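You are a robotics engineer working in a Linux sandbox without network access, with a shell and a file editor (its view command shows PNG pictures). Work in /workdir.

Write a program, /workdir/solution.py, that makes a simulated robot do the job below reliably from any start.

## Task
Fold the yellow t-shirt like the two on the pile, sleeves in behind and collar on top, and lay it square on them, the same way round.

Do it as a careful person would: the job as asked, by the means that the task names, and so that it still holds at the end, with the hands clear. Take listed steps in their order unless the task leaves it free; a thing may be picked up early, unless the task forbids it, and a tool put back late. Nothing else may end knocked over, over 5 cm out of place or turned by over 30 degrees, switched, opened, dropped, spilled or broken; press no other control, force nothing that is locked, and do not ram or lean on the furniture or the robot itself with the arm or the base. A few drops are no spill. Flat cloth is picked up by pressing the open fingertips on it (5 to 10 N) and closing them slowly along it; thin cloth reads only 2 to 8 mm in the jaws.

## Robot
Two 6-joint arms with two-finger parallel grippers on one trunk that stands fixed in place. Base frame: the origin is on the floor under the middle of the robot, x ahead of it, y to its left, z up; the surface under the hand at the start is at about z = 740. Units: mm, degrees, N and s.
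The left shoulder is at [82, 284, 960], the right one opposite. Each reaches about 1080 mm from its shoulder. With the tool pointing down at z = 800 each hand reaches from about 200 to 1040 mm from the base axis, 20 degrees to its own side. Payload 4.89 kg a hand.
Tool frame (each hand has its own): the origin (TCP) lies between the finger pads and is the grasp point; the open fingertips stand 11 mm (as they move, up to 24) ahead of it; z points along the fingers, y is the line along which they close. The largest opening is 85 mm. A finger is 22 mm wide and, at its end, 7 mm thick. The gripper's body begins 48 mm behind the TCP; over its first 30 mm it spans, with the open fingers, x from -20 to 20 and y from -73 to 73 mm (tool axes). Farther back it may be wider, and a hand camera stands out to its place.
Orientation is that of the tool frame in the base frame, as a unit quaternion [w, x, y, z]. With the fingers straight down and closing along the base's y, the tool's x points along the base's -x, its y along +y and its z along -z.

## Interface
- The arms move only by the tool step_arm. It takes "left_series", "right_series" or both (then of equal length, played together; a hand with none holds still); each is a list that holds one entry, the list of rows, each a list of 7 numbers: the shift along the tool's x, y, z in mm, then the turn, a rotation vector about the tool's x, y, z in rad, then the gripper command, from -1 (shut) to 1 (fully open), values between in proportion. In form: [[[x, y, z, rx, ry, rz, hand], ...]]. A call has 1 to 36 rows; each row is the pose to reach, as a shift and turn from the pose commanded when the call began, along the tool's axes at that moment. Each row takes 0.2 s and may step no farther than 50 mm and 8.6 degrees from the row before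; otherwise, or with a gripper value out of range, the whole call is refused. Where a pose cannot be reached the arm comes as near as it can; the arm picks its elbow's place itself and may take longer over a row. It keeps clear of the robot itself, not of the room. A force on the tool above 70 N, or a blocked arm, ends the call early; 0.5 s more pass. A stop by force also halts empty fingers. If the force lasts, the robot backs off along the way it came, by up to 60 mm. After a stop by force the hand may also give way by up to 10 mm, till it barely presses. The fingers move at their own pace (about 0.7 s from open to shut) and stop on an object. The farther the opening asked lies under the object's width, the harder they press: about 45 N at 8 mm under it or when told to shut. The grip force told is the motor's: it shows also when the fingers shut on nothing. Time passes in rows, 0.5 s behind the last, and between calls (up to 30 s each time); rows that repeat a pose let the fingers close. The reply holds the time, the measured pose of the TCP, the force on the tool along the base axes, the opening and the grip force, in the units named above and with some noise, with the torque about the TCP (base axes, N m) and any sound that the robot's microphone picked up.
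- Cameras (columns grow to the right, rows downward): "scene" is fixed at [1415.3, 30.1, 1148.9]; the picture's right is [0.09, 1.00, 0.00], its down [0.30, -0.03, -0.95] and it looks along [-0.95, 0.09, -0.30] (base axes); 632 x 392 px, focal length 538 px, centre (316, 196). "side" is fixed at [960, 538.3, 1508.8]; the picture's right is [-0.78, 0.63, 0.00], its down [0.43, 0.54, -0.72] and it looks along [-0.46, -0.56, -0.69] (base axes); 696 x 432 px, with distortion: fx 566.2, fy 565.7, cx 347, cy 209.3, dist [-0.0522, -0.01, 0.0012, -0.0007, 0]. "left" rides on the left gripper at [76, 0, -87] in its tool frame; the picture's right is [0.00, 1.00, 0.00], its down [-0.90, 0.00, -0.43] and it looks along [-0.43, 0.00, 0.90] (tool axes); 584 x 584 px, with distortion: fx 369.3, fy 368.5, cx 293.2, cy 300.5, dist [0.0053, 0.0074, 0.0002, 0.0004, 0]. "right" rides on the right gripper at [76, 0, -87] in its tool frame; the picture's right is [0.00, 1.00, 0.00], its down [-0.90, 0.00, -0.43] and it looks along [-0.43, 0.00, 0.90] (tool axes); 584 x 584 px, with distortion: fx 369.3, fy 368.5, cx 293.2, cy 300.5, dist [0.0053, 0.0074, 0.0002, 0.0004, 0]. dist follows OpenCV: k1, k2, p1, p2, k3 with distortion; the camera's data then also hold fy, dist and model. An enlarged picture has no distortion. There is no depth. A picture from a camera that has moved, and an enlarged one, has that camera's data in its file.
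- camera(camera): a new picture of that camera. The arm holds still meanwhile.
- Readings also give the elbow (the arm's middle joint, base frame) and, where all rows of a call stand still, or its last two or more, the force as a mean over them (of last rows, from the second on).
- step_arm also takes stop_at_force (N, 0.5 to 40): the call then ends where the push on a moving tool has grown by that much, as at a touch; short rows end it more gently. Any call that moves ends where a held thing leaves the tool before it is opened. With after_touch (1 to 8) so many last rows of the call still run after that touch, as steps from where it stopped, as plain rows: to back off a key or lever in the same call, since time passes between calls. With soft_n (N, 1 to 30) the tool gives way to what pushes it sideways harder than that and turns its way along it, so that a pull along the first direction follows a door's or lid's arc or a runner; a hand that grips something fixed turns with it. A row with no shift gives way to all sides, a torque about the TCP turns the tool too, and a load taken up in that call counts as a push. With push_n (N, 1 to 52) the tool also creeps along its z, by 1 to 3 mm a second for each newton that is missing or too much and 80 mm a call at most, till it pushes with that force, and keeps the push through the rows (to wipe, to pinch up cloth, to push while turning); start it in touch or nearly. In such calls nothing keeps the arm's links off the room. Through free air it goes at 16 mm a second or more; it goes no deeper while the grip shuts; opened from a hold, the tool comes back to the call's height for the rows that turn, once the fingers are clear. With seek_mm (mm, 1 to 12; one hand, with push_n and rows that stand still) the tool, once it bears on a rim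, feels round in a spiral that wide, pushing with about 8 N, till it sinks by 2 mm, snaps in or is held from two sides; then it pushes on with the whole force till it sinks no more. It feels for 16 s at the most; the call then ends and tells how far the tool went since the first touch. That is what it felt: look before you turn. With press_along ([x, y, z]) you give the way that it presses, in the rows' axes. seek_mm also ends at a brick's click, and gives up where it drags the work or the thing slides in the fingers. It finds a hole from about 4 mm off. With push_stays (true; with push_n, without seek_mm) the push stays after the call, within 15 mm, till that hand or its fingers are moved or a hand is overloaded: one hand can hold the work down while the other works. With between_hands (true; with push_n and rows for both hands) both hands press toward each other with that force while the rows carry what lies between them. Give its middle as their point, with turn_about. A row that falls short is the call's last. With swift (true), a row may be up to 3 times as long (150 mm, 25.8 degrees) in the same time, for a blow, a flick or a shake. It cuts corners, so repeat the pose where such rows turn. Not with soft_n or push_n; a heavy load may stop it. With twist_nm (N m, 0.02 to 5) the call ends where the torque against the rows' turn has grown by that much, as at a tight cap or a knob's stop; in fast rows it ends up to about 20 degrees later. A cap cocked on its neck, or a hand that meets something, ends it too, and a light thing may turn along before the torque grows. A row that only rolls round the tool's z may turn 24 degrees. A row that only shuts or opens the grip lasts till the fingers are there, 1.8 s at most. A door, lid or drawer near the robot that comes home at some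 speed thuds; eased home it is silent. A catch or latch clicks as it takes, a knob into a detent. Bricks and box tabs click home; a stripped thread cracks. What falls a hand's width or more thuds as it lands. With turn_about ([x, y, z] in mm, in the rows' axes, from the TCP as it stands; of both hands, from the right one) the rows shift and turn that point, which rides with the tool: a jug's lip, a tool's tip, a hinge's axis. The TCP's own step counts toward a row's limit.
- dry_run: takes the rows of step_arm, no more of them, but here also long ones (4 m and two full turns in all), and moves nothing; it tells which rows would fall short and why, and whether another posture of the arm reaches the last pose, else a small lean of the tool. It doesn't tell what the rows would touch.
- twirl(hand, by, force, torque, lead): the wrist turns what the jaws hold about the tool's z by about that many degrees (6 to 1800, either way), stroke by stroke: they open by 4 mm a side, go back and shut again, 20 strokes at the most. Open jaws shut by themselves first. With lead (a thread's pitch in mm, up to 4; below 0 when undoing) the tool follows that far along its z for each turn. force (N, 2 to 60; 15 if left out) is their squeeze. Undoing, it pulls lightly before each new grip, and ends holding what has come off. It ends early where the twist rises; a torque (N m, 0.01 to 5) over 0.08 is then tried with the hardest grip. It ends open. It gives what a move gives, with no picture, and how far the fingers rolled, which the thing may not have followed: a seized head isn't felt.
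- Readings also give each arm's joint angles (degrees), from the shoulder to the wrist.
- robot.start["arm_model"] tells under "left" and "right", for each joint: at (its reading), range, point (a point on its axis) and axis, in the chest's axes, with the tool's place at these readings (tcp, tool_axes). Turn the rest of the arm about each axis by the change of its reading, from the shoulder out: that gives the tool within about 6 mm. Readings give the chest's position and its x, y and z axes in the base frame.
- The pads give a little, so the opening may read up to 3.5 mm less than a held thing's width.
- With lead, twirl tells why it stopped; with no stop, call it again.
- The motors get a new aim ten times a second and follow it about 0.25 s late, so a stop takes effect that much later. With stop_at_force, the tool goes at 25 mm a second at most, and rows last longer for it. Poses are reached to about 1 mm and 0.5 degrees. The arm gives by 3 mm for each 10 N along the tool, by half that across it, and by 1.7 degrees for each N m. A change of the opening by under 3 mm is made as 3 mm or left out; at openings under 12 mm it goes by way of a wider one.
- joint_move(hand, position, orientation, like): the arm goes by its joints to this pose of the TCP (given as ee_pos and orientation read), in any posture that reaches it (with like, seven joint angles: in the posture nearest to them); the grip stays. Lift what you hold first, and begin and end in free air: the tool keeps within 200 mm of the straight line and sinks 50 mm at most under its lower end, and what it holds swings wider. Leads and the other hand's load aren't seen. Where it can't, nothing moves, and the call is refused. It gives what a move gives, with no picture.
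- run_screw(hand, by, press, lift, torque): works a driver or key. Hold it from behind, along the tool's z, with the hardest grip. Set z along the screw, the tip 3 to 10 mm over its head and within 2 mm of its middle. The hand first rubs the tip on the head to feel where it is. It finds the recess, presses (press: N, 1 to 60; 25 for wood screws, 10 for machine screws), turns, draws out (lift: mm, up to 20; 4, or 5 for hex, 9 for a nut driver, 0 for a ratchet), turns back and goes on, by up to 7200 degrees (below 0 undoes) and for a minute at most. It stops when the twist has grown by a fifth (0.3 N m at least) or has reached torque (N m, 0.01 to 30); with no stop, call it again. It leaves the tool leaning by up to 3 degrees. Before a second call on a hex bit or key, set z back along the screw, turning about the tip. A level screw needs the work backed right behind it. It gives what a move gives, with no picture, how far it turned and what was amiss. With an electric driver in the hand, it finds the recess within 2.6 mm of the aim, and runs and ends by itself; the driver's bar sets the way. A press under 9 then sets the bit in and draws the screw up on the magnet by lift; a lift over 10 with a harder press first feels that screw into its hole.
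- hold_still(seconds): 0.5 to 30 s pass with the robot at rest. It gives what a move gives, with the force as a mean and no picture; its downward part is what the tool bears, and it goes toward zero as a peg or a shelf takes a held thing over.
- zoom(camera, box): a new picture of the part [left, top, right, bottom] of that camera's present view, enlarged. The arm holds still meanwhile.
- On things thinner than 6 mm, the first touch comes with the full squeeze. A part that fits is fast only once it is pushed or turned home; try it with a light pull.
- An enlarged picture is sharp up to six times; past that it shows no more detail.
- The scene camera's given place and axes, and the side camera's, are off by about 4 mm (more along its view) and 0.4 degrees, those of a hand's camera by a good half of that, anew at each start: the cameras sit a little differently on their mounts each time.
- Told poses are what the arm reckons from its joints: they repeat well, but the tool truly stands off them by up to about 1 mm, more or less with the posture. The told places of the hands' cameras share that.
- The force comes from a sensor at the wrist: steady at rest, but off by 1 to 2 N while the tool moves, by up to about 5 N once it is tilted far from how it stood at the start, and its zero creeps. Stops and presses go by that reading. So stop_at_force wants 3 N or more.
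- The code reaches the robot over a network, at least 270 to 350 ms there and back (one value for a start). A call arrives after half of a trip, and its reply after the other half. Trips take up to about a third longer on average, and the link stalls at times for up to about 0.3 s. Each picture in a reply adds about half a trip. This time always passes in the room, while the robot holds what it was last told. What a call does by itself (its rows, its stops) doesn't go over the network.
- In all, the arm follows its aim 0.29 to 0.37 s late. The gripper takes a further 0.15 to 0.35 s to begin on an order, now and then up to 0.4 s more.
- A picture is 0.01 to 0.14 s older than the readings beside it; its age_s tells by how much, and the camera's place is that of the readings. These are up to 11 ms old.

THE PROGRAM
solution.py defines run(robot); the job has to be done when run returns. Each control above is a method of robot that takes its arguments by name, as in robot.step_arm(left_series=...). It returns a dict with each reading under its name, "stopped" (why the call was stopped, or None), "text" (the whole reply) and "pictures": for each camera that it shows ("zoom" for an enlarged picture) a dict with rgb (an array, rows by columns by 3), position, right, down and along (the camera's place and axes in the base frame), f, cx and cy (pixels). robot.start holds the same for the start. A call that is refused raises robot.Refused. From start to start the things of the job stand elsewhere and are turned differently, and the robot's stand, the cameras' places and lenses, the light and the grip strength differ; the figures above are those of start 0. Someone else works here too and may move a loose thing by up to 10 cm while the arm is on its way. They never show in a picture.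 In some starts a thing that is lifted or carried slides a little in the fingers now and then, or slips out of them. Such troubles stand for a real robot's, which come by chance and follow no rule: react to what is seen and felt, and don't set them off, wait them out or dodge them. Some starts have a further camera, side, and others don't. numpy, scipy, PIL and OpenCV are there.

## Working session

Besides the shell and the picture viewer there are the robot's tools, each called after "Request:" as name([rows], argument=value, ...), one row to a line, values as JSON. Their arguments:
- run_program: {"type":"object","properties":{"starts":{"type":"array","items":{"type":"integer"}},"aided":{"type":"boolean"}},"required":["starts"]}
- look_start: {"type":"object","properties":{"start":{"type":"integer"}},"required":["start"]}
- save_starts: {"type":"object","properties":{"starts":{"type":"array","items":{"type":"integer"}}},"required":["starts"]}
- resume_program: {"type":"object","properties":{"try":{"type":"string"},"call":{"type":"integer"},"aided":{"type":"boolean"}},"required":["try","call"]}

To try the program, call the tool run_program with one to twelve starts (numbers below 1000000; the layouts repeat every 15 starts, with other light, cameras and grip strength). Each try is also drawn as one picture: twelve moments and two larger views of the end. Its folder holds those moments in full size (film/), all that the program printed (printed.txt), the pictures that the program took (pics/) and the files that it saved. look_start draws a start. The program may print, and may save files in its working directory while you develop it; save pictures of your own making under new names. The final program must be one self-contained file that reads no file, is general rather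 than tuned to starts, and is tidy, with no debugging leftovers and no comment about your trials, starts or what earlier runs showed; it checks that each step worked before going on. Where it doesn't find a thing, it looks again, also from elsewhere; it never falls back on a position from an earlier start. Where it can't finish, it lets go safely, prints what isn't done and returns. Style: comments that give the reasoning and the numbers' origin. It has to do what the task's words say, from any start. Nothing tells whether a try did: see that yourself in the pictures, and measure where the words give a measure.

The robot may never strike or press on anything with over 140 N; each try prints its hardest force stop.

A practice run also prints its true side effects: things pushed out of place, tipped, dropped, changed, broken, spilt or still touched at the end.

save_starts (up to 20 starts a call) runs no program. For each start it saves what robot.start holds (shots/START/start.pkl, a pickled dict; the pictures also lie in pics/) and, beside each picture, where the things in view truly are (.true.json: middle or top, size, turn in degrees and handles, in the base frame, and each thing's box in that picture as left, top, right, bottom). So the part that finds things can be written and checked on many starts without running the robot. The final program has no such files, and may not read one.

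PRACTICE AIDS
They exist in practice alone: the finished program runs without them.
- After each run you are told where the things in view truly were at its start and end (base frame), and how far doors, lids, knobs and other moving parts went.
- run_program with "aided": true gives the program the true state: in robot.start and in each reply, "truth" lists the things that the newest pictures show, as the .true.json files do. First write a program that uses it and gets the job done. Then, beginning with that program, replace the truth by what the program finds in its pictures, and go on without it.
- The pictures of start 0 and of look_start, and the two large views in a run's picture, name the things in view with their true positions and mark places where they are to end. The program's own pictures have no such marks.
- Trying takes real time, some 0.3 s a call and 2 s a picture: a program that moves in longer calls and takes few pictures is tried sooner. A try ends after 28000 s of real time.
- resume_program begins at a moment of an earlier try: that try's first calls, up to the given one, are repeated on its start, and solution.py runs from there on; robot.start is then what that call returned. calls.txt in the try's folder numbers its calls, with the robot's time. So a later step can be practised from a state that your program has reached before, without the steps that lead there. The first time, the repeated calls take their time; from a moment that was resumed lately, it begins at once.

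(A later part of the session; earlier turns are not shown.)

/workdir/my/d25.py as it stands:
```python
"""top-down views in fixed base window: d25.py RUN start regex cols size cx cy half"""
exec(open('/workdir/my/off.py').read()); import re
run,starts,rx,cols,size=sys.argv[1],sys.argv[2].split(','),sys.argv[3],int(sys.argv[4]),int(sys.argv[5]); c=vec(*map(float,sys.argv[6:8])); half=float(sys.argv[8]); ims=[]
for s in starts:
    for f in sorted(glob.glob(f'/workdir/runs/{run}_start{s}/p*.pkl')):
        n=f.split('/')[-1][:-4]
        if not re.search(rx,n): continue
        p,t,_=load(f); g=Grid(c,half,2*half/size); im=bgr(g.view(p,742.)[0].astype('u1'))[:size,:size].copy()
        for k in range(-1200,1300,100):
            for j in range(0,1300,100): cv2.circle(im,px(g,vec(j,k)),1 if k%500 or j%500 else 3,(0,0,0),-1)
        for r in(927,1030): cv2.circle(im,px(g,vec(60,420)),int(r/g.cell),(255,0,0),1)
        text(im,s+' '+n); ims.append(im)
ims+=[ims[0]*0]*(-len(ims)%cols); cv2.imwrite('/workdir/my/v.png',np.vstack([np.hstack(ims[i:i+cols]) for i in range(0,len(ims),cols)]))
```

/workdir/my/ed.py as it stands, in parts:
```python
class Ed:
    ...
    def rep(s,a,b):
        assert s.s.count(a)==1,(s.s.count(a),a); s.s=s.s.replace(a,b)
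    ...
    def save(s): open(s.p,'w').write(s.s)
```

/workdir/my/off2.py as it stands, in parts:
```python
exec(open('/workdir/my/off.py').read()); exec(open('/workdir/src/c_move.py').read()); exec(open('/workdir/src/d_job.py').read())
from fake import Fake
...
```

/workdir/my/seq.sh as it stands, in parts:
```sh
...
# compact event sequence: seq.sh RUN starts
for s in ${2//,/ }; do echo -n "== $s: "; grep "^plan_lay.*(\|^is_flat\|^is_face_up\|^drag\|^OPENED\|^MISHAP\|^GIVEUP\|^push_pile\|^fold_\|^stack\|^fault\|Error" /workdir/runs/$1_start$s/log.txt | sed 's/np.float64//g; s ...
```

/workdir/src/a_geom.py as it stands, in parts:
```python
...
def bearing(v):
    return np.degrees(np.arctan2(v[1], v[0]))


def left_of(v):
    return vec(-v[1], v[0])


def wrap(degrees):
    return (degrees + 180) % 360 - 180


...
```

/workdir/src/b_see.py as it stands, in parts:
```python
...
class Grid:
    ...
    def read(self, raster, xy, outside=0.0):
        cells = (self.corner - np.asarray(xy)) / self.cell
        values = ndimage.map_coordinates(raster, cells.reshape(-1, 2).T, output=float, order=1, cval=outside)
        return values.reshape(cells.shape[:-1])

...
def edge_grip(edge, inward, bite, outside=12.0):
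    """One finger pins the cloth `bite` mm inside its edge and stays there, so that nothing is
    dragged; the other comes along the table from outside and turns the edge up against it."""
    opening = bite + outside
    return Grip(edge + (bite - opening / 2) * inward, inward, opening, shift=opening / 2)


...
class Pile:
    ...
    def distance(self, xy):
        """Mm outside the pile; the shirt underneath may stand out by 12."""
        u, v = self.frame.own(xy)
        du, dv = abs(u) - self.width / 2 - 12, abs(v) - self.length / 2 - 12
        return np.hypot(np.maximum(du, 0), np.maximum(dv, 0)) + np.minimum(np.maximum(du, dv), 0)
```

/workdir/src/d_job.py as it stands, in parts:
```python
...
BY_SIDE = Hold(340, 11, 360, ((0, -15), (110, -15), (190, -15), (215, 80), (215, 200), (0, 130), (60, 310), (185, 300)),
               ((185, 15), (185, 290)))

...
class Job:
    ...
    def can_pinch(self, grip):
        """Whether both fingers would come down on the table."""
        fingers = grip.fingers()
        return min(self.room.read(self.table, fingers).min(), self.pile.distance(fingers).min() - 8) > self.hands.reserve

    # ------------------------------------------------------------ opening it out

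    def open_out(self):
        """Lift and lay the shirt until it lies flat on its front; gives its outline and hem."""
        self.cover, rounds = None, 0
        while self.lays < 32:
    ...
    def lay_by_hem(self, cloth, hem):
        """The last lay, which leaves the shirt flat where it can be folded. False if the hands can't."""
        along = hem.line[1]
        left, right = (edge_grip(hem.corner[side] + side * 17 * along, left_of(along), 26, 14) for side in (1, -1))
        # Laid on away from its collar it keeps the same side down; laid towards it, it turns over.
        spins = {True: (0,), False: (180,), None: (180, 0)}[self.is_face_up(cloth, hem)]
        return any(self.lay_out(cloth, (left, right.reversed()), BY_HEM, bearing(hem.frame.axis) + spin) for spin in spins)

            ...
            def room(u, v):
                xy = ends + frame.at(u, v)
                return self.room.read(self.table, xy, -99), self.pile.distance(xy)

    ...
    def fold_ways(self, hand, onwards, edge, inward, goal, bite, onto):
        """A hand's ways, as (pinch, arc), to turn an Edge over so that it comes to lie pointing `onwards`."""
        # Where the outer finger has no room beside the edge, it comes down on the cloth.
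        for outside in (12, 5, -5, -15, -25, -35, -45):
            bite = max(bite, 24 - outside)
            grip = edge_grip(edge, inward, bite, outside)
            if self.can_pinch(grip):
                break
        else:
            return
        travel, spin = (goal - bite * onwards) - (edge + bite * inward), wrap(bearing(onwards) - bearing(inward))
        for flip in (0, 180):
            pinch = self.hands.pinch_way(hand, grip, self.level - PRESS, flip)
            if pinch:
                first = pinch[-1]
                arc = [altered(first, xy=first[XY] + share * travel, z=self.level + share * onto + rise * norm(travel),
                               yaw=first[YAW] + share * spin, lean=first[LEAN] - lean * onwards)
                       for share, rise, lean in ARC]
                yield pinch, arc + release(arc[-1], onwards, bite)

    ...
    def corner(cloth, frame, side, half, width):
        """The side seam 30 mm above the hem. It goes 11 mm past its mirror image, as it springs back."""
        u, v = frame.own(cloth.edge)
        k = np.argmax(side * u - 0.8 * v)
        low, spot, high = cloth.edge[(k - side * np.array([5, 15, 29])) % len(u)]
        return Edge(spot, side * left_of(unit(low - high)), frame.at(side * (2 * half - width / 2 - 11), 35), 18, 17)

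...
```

```bash
cd /workdir; cat src/c_move.py
```

```text
# ---------------------------------------------------------------- moving

# A pose is seven numbers: the point of the shut fingertips, the yaw (at 0 the fingers close along
# y and the camera is behind them), the way in which the fingers lean from straight down (x and y,
# in degrees) and the opening.
XY, TIP, Z, YAW, LEAN, OPENING = slice(0, 2), slice(0, 3), 2, 3, slice(4, 6), 6
SHUT_TIP = tip_ahead(12.0)
STRIDE, SWING = 48.0, 8.2                    # mm and degrees a row, just inside the robot's limits
EXTRA_LEANS = np.array(sorted(np.arange(-60, 80, 1.5), key=abs))


def pose(xy, z, yaw, opening, lean=(0, 0)):
    return np.r_[xy[:2], z, yaw, lean, opening].astype(float)


def altered(base, xy=None, z=None, yaw=None, lean=None, opening=None):
    new = base.copy()
    for part, value in ((XY, xy), (Z, z), (YAW, yaw), (LEAN, lean), (OPENING, opening)):
        if value is not None:
            new[part] = value
    return new


def tilt(lean):
    return Rotation.from_rotvec(np.radians(lean) @ np.array([[0, -1, 0], [1, 0, 0]])).as_matrix()


def tool(poses):
    """The TCP and the tool's axes for a pose, or for an array of poses."""
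    rot = tilt(poses[..., LEAN]) @ turn(UP, poses[..., YAW]) @ TOOL_DOWN
    return poses[..., TIP] - SHUT_TIP * rot[..., 2], rot


def other(hand):
    return HANDS[hand == HANDS[0]]


class Hands:
    """Plans and plays the rows of both arms, and keeps the poses that were last commanded."""

    def __init__(self, robot):
        self.robot, self.read = robot, robot.start
        chest = np.array(robot.start["chest position"])
        self.arm = {hand: Arm(robot.start["arm_model"][hand], chest) for hand in HANDS}
        self.at = {hand: pose((0, 0), 0, 0, self.width(hand)) for hand in HANDS}
        self.ground = lambda xy: TABLE
        self.reserve = 0.0
        self.adopt(HANDS)

    @contextlib.contextmanager
    def keeping(self, reserve):
        """Plan with so many mm in reserve: for later steps, as things never lie quite as foreseen."""
        self.reserve, before = reserve, self.reserve
        try:
            yield
        finally:
            self.reserve = before

    def width(self, hand):
        return self.read[hand + "_grip_width"]

    def force(self, hand):
        return np.array(self.read[hand + "_contact_force"])

    def holds(self, hand):
        """Shut fingers read 0 when empty, and about 2 mm on the least bit of cloth."""
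        return self.at[hand][OPENING] == 0 and self.width(hand) > 0.7

    def measured(self, hand):
        rot = Rotation.from_quat(np.roll(self.read[hand + "_orientation"], -1)).as_matrix()
        lean = unit(rot[:2, 2]) * np.degrees(np.arccos(np.clip(-rot[2, 2], -1, 1)))
        tip = self.read[hand + "_ee_pos"] + SHUT_TIP * rot[:, 2]
        before = self.at[hand]
        yaw = before[YAW] + wrap(bearing(-(tilt(lean).T @ rot)[:, 0]) - before[YAW])
        return pose(tip, tip[2], yaw, before[OPENING], lean)

    def adopt(self, hands):
        for hand in hands:
            self.at[hand] = self.measured(hand)

    def settle(self):
        """At rest in free air the readings tell the commanded poses exactly."""
        self.read = self.robot.hold_still(seconds=0.5)
        self.adopt(HANDS)

    def links(self, hand, poses):
        return self.arm[hand].solve(*tool(poses))[0]

    def yaw_for(self, hand, xy, yaw):
        """The same yaw, counted from the middle of the wrist's range at that place."""
        middle = bearing(xy - self.arm[hand].base[:2])
        return middle + wrap(yaw - middle)

    def can(self, hand, poses):
        """Whether the arm reaches these poses with the camera, palm and wrist off the ground."""
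        pos, rot = tool(poses)
        good = self.arm[hand].spare(pos, rot) > MARGIN + self.reserve
        for point, radius in ((CAMERA, 36), (vec(0, 50, -70), 30), (vec(0, -50, -70), 30), (vec(0, 0, -150), 65)):
            place = pos + rot @ point
            good &= place[..., 2] - radius > self.ground(place[..., :2])
        return good

    def within_reach(self, hand, poses):
        """The poses, leant no more than needed. Pointing the fingers away from the arm's base
        adds up to 150 mm of reach; pointing them at it keeps the wrist off the arm itself."""
        poses = np.array(poses)
        for k in np.flatnonzero(~self.can(hand, poses)):
            trials = np.tile(poses[k], (len(EXTRA_LEANS), 1))
            trials[:, LEAN] += np.outer(EXTRA_LEANS, unit(poses[k, XY] - self.arm[hand].base[:2]))
            good = self.can(hand, trials) & (norm(trials[:, LEAN]) < 75)
            if not good.any():
                return None
            poses[k] = trials[good.argmax()]
        return poses

    def fit(self, ways):
        """A quick test: whether both hands can be at their waypoints, pair by pair."""
        poses = [self.within_reach(hand, ways[hand]) for hand in HANDS]
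        return (all(line is not None for line in poses)
                and between_arms(*map(self.links, HANDS, poses)).min() > self.reserve / 2)

    def rows(self, ways, stride=STRIDE):
        """Rows that take the hands through their waypoints in step, or None if they can't."""
        ways = {hand: self.within_reach(hand, way_) for hand, way_ in ways.items()}
        if any(way_ is None for way_ in ways.values()):
            return None
        rows = {hand: [self.at[hand]] for hand in ways}
        for goals in zip(*ways.values(), strict=True):
            count = 1
            while True:
                legs, longest = {}, 0
                for hand, goal in zip(ways, goals):
                    legs[hand] = self.within_reach(hand, np.linspace(rows[hand][-1], goal, count + 1)[1:])
                    if legs[hand] is None or count > 200:
                        return None
                    legs[hand][:, OPENING] = goal[OPENING]
                    pos, rot = tool(np.vstack([rows[hand][-1], legs[hand]]))
                    swing = Rotation.from_matrix(rot[:-1].transpose(0, 2, 1) @ rot[1:]).magnitude()
                    longest = max(longest, norm(np.diff(pos, axis=0)).max() / stride, np.degrees(swing).max() / SWING)
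                if longest <= 1:
                    break
                count = max(count + 1, int(count * min(longest, 3 if count > 1 else 99)))
            for hand in ways:
                rows[hand] += list(legs[hand])
        rows = {hand: np.array(line) for hand, line in rows.items()}
        if len(rows) == 2:
            clearance = between_arms(*(self.links(hand, rows[hand]) for hand in rows))
            # Arms that stand too near each other may still move apart.
            if clearance.min() < min(0, clearance[0] - 1):
                return None
        return {hand: line[1:] for hand, line in rows.items()}

    def move(self, ways, stride=STRIDE, **options):
        """Play waypoints. True if a stop that the options ask for came; any other is a Mishap."""
        rows = self.rows(ways, stride)
        if rows is None:
            raise Mishap("a pose is out of reach")
        if len(rows) == 1:
            self.make_way(*rows, self.links(*rows, *rows.values()))
        held = [hand for hand in HANDS if self.holds(hand)]
        for first in range(0, len(next(iter(rows.values()))), 36):
            series = {}
            for hand in rows:
                part = rows[hand][first:first + 36]
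                (pos0, rot0), (pos, rot) = tool(self.at[hand]), tool(part)
                series[hand + "_series"] = [np.column_stack([
                    (pos - pos0) @ rot0, Rotation.from_matrix(rot0.T @ rot).as_rotvec(),
                    np.clip(2 * part[:, OPENING] / WIDE - 1, -1, 1)]).tolist()]
                self.at[hand] = part[-1].copy()
            try:
                self.read = self.robot.step_arm(**series, **options)
            except self.robot.Refused as refusal:
                # A call that was broken off may have been played in part.
                self.read = {**self.robot.hold_still(seconds=0.5), "stopped": str(refusal)}
            # The arm is up to 4 mm from its aim as a fast call ends, and gives 0.3 mm a newton.
            short = any(norm(self.measured(hand)[TIP] - self.at[hand][TIP]) > 9 + 0.4 * norm(self.force(hand))
                        for hand in rows)
            if self.read["stopped"] or short:
                self.adopt(rows)
                for hand in rows:
                    self.at[hand][OPENING] = self.width(hand) if self.width(hand) > 16 else 0
                if "stop_at_force" in options and self.read["stopped"] and all(map(self.holds, held)):
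                    return True
                raise Mishap(self.read["stopped"] or "an arm fell short")
        if any(self.at[hand][OPENING] == 0 and not self.holds(hand) for hand in held):
            raise Mishap("the cloth slipped out")
        return False

    def way_out(self, hand, links):
        """Where the other hand has to be, to be clear of these links of this hand's arm: no farther
        out than it must go. None if there is no such place."""
        idle = other(hand)
        now, base = self.at[idle], self.arm[idle].base
        if between_arms(links, self.links(idle, now)).min() > 25:
            return now
        rests = [pose((x, base[1] + np.sign(base[1]) * y), max(now[Z], TABLE + 380), 0, now[OPENING])
                 for y in (-200, -80, 40, 160, 280) for x in (420, 560)]
        room = [min(between_arms(links, self.links(idle, rest)).min(), 60) for rest in rests]
        return next((rests[k] for k in np.argsort(-np.array(room), kind="stable")
                     if room[k] > 5 and self.rows({idle: [rests[k]], hand: [self.at[hand]]})), None)

    def make_way(self, hand, links):
        rest = self.way_out(hand, links)
        if rest is None:
            raise Mishap("the arms are in each other's way")
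        if rest is not self.at[other(hand)]:
            self.move({other(hand): [rest], hand: [self.at[hand]]})

    def strain(self, hand, waypoints):
        """A measure of how ill these waypoints suit a hand: the rows that they take, and the
        degrees of lean that its reach adds to them. Infinite if it can't go through them."""
        rows = self.rows({hand: waypoints})
        if rows is None or self.way_out(hand, self.links(hand, rows[hand])) is None:
            return np.inf
        added = self.within_reach(hand, waypoints)[:, LEAN] - np.array(waypoints)[:, LEAN]
        return len(rows[hand]) + norm(added).max() + norm(waypoints[0][LEAN])

    def picture(self, hand):
        picture = dict(self.robot.camera(camera=hand)["pictures"][hand])
        picture["clear"] = clear_of_robot(picture, *tool(self.at[hand]), self.width(hand),
                                          self.links(other(hand), self.at[other(hand)]))
        return picture

    def viewpoint(self, hand, target, eye):
        """The pose with the camera at `eye`. The fingers hide one side of its picture, so the
        target goes 11 degrees to the other side, in the middle of what is left."""
        slant = target[:2] - eye[:2]
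        lean = unit(slant) * np.degrees(np.arctan2(norm(slant), eye[2] - target[2]))
        poses = np.array([pose((0, 0), 0, yaw, WIDE, lean - (CAMERA_LEAN - 11) * way(yaw))
                          for yaw in (0, bearing(eye[:2] - self.arm[hand].base[:2]))])
        pos, rot = tool(poses)
        poses[:, TIP] = eye - pos - rot @ CAMERA
        return next(iter(poses[self.can(hand, poses)]), None)

    def look(self, target, height, aside=(0, 0), hands=HANDS):
        """A picture of the target from `height` above it, as straight down as an arm can take it."""
        for back, hand in itertools.product((0, 50, -50, 100, -100, 160, 230, 300, 400), hands):
            eye = target + lift(aside + back * unit(self.arm[hand].base[:2] - target[:2]), height)
            goal = self.viewpoint(hand, target, eye)
            if goal is not None and self.strain(hand, [goal]) < np.inf:
                links = {**self.links(hand, goal), "sight": (target, eye - 200 * UP, 0.33 * height)}
                if self.way_out(hand, links) is not None:
                    self.make_way(hand, links)
                self.move({hand: [goal]})
                self.settle()
                return self.picture(hand)
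        raise Mishap("no arm can look there")

    def feel(self, hand, xy, about):
        """The height of what lies under xy, felt with the open fingers, which give the most."""
        above = about + 30
        start = self.pinch_pose(hand, xy, above, 0, WIDE)
        if start is None:
            return None
        self.move({hand: [altered(start, z=start[Z] + 80), start]})
        touched = self.move({hand: [altered(start, z=start[Z] - 55)]}, stop_at_force=3)
        end = self.at[hand]
        height = above + end[Z] - start[Z] - 0.3 * self.force(hand)[2]
        self.move({hand: [altered(end, z=end[Z] + 120)]})
        return height if touched else None

    def pinch_pose(self, hand, xy, level, yaw, opening, lean=0):
        """The pose with both open fingertips on `level`, leant beyond `lean` by as little as the
        arm needs, and if possible only about the line between them."""
        yaw = self.yaw_for(hand, xy, yaw)
        leans = sorted(itertools.product(np.arange(-38, 39, 2), (0, -3, 3, -6, 6)),
                       key=lambda pair: abs(pair[0]) + 6 * abs(pair[1]))
        poses = np.array([pose(xy, level, yaw, opening, lean + a * way(yaw) + b * way(yaw + 90)) for a, b in leans])
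        poses = self.on_tips(poses, opening)
        raised = poses + pose((0, 0), 40, 0, 0)
        return next(iter(poses[self.can(hand, poses) & self.can(hand, raised)]), None)

    @staticmethod
    def on_tips(poses, opening):
        """Shift poses so that it is the lowest corner of the opened fingers that has their height."""
        poses, rot = poses.copy(), tool(poses)[1]
        poses[..., TIP] += (SHUT_TIP - tip_ahead(max(opening, 12))) * rot[..., 2]
        poses[..., Z] += 11 * abs(rot[..., 2, 0]) + opening / 2 * abs(rot[..., 2, 1])
        poses[..., OPENING] = opening
        return poses

    def pinch_way(self, hand, grip, level, flip, lean=0):
        """Waypoints that come down open and close along the ground in seven steps, following the
        fingertips' arc; None if out of reach. `flip` turns the hand round, by 0 or 180 degrees."""
        down = self.pinch_pose(hand, grip.xy, level, bearing(grip.across) - 90 + flip, grip.opening, lean)
        if down is None:
            return None
        waypoints = [altered(down, z=down[Z] + rise) for rise in (100, 42, 14, 0, -0.1)]
        orders = [*np.linspace(grip.opening, 6, 8)[1:], 0, 0, 0]
        # The fingers begin about a row after the arm, which therefore goes by the order before.
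        # It keeps creeping, for a row that only shuts would wait until the fingers met.
        for k, (order, opening) in enumerate(zip(orders, [grip.opening, *np.maximum(orders, 6)])):
            xy = grip.xy + grip.shift * (1 - opening / grip.opening) * grip.across
            waypoints.append(altered(self.on_tips(altered(down, xy=xy, z=level + 0.05 * k), opening), opening=order))
        return waypoints

    def pinch(self, ways):
        try:
            self.move(ways)
        except Mishap:
            # A stop that comes as the fingers meet does no harm.
            if any(self.at[hand][Z] > way_[-1][Z] + 25 for hand, way_ in ways.items()):
                raise
        if not all(map(self.holds, ways)):
            raise Mishap("a pinch missed the cloth")

    def let_go(self, hand):
        free = altered(self.at[hand], z=self.at[hand][Z] + 8, opening=36)
        self.move({hand: [altered(free, opening=self.at[hand][OPENING]), free,
                          altered(free, z=max(free[Z], TABLE + 150))]})
```

```bash
cd /workdir; python my/d25.py 022 10 'p(0[7-9]|[123][0-9])_' 8 240 500 -130 480; grep -n "^plan_lay\|^is_flat\|^is_face\|^drag\|^MISHAP\|^pic" runs/022_start10/log.txt | sed 's/np.float64//g' | awk '{print substr($0,1,90)}' | grep -v "^[0-9]*:pic" | head -40
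```

```text
27:drag
34:plan_lay E 20 [764.5, -287.3] ([280.0, -200.0], 170, (0, 0))
55:plan_lay E 20 [764.5, -287.3] None
56:plan_lay E 10 [764.5, -287.3] None
57:plan_lay E 0 [764.5, -287.3] None
58:plan_lay E 20 [764.5, -287.3] ([280.0, -200.0], 170, (0, 0))
72:plan_lay E 20 [764.5, -287.3] ([280.0, -200.0], 170, (0, 0))
85:plan_lay E 20 [764.5, -287.3] ([280.0, -200.0], 170, (0, 0))
95:is_flat False 1.5 265.5 127.9 416.0
96:is_face_up False 58.4
97:plan_lay H 20 [764.5, -287.3] None
101:plan_lay H 20 [755.1, -417.1] None
102:plan_lay H 20 [773.9, -157.8] None
103:plan_lay H 20 [745.7, -546.8] None
104:plan_lay H 20 [783.3, -28.1] None
105:plan_lay H 20 [736.4, -676.4] None
106:plan_lay H 20 [792.7, 101.6] None
107:plan_lay H 10 [764.5, -287.4] None
111:plan_lay H 10 [756.4, -417.9] None
112:plan_lay H 10 [773.3, -158.4] None
113:plan_lay H 10 [747.9, -547.6] None
114:plan_lay H 10 [781.8, -28.7] None
115:plan_lay H 10 [739.5, -677.3] None
116:plan_lay H 10 [790.2, 101.0] None
117:plan_lay H 0 [764.9, -288.2] None
121:plan_lay H 0 [755.3, -417.1] None
122:plan_lay H 0 [774.1, -157.8] None
123:plan_lay H 0 [745.9, -546.7] None
124:plan_lay H 0 [783.5, -28.1] None
125:plan_lay H 0 [736.5, -676.4] None
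126:plan_lay H 0 [792.9, 101.6] None
127:is_face_up False 58.4
132:plan_lay E 20 [764.7, -287.4] None
133:plan_lay E 10 [764.7, -287.4] None
134:plan_lay E 0 [764.7, -287.4] None
135:plan_lay E 20 [764.7, -287.4] ([280.0, -200.0], 170, (180, 0))
145:is_flat False 1.5 286.7 113.5 399.0
146:is_face_up True 68.1
147:plan_lay H 20 [764.7, -287.4] None
151:plan_lay H 20 [755.2, -417.1] None
```

View /workdir/my/v.png

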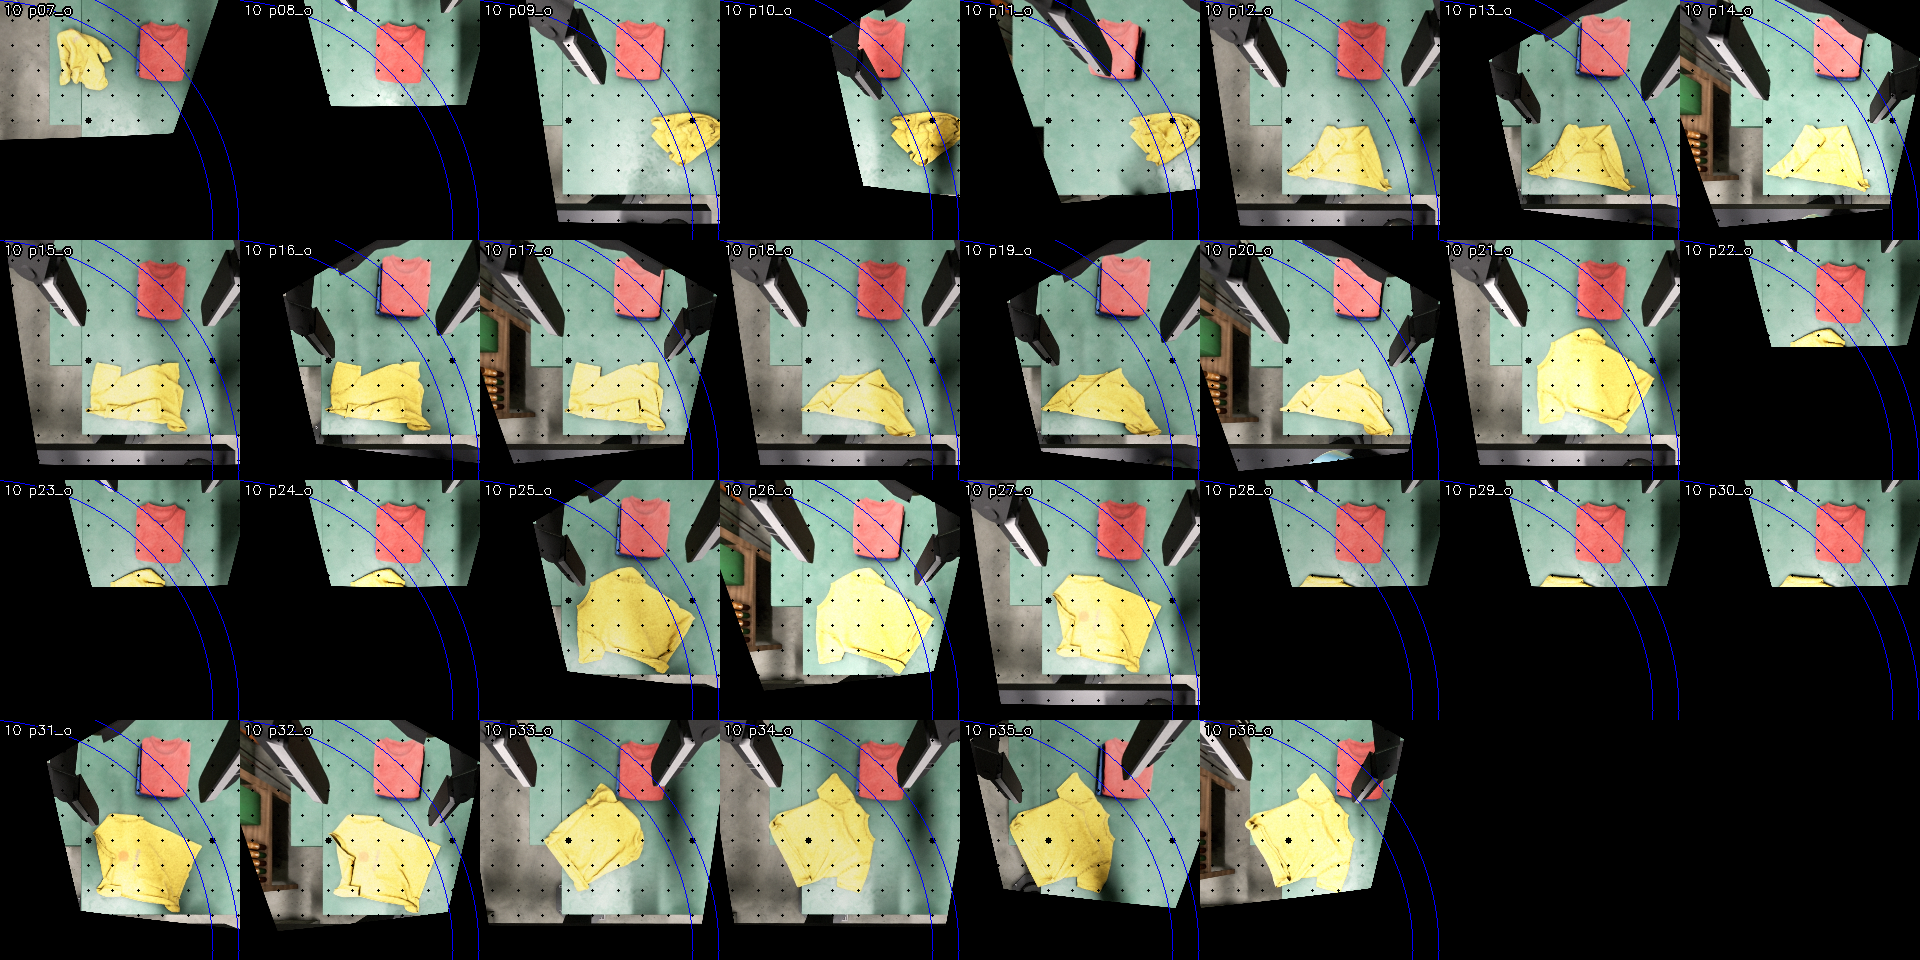

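```bash
cd /workdir; cp -r src src_v20; cat my/ed.py; cat > my/p30.py <<'EOF'
exec(open('my/ed.py').read())
e=Ed('src/d_job.py')
e.rep('''               ((185, 15), (185, 290)))''','''               ((210, 15), (230, 290)))''')
e.rep('''        return min(self.room.read(self.table, fingers).min(), self.pile.distance(fingers).min() - 8) > self.hands.reserve
''','''        return min(self.room.read(self.table, fingers).min(), self.pile.distance(fingers).min() - 8) > self.hands.reserve

    def grip_at(self, edge, inward, bite, outside):
        """An edge_grip. Where the outer finger has no room beside the edge, it comes down on the cloth."""
        grips = [edge_grip(edge, inward, max(bite, 24 - out), out) for out in (outside, *range(5, -46, -10))]
        return next(filter(self.can_pinch, grips), grips[0])
''')
e.rep('''(edge_grip(hem.corner[side] + side * 17 * along, left_of(along), 26, 14) for side in (1, -1))''','''(self.grip_at(hem.corner[side] + side * 17 * along, left_of(along), 26, 14) for side in (1, -1))''')
e.rep('''        # Where the outer finger has no room beside the edge, it comes down on the cloth.
        for outside in (12, 5, -5, -15, -25, -35, -45):
            bite = max(bite, 24 - outside)
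            grip = edge_grip(edge, inward, bite, outside)
            if self.can_pinch(grip):
                break
        else:
            return
        travel, spin = (goal - bite * onwards) - (edge + bite * inward), wrap(bearing(onwards) - bearing(inward))
''','''        grip = self.grip_at(edge, inward, bite, 12)
        if not self.can_pinch(grip):
            return
        bite = (grip.end - edge) @ inward
        travel, spin = goal - bite * onwards - grip.end, wrap(bearing(onwards) - bearing(inward))
''')
e.save()
EOF
python my/p30.py; cat my/d28.py
```

```text
class Ed:
    def __init__(s,p): s.p='/workdir/'+p; s.s=open(s.p).read()
    def rep(s,a,b):
        assert s.s.count(a)==1,(s.s.count(a),a); s.s=s.s.replace(a,b)
    def between(s,a,b,new):
        i=s.s.index(a); j=s.s.index(b,i); s.s=s.s[:i]+new+s.s[j:]
    def save(s): open(s.p,'w').write(s.s)
exec(open('/workdir/my/off2.py').read()); import fake,time
FIN={0:(680,100,50),1:(810,-370,15),2:(630,-80,40),3:(740,-190,45),4:(730,-220,40),5:(630,40,50),7:(620,-240,-40),8:(710,-180,40),9:(730,-250,35),10:(640,10,40),11:(620,20,40),12:(670,-120,45),13:(610,-260,-45),14:(650,10,40)}
NEAR={0:(340,-210,190),2:(290,-300,170),3:(330,-400,180),4:(320,-440,170),5:(320,-370,180),7:(400,-290,170),8:(320,-380,180),9:(350,-420,170),10:(300,-200,170),11:(300,-170,170),12:(320,-350,180),13:(330,-270,190),14:(330,-200,190),1:(350,-560,175)}
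class Got(Exception): pass
for L in map(int,sys.argv[1].split(',')):
    job=mkjob(L); R=job.hands.robot; R.nolay=1; pl=Job.plan_lay; rec=[]
    def spy(*a):
        r=pl(job,*a); rec.append((r,a,job.hands.reserve,job.pile.frame.origin)); return r
    job.plan_lay=spy
    def stop(w): raise Got()
    job.hands.pinch=stop; job.slide_pile=lambda s:(_ for _ in()).throw(Got('room',s))
    for name,(x,y,h),face in (('far/up',FIN[L],True),('near/down',NEAR[L],False)):
        F=Frame(vec(x,y)+15*way(h),-way(h)); out=[]; t0=time.time()
        for step in range(3):
            R.poly=np.array([F.at(u,v) for v,u in fake.FLAT]); job.shirt_at=F.at(0,200); c=job.see_shirt(); hem=find_hem(c,250,350); job.is_face_up=lambda c,h:face
            try:
                job.lay_by_hem(c,hem) or job.lay_by_side(c,hem); out.append('NONE'); break
            except Got as g:
                r,(grips,hold,nat,aside),res,_=rec[-1]; out.append(('H' if hold is BY_HEM else 'S')+f'{res} {r[2].astype(int).tolist()} {r[3]} spin {round(wrap(r[3]-nat))} {g.args or ""}')
                if hold is BY_HEM: break
                hd=way(r[3]+aside); F=Frame(r[2]-140*way(r[3])+195*hd,-hd); face=False
        print(L,name,out,round(time.time()-t0),flush=True)
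```

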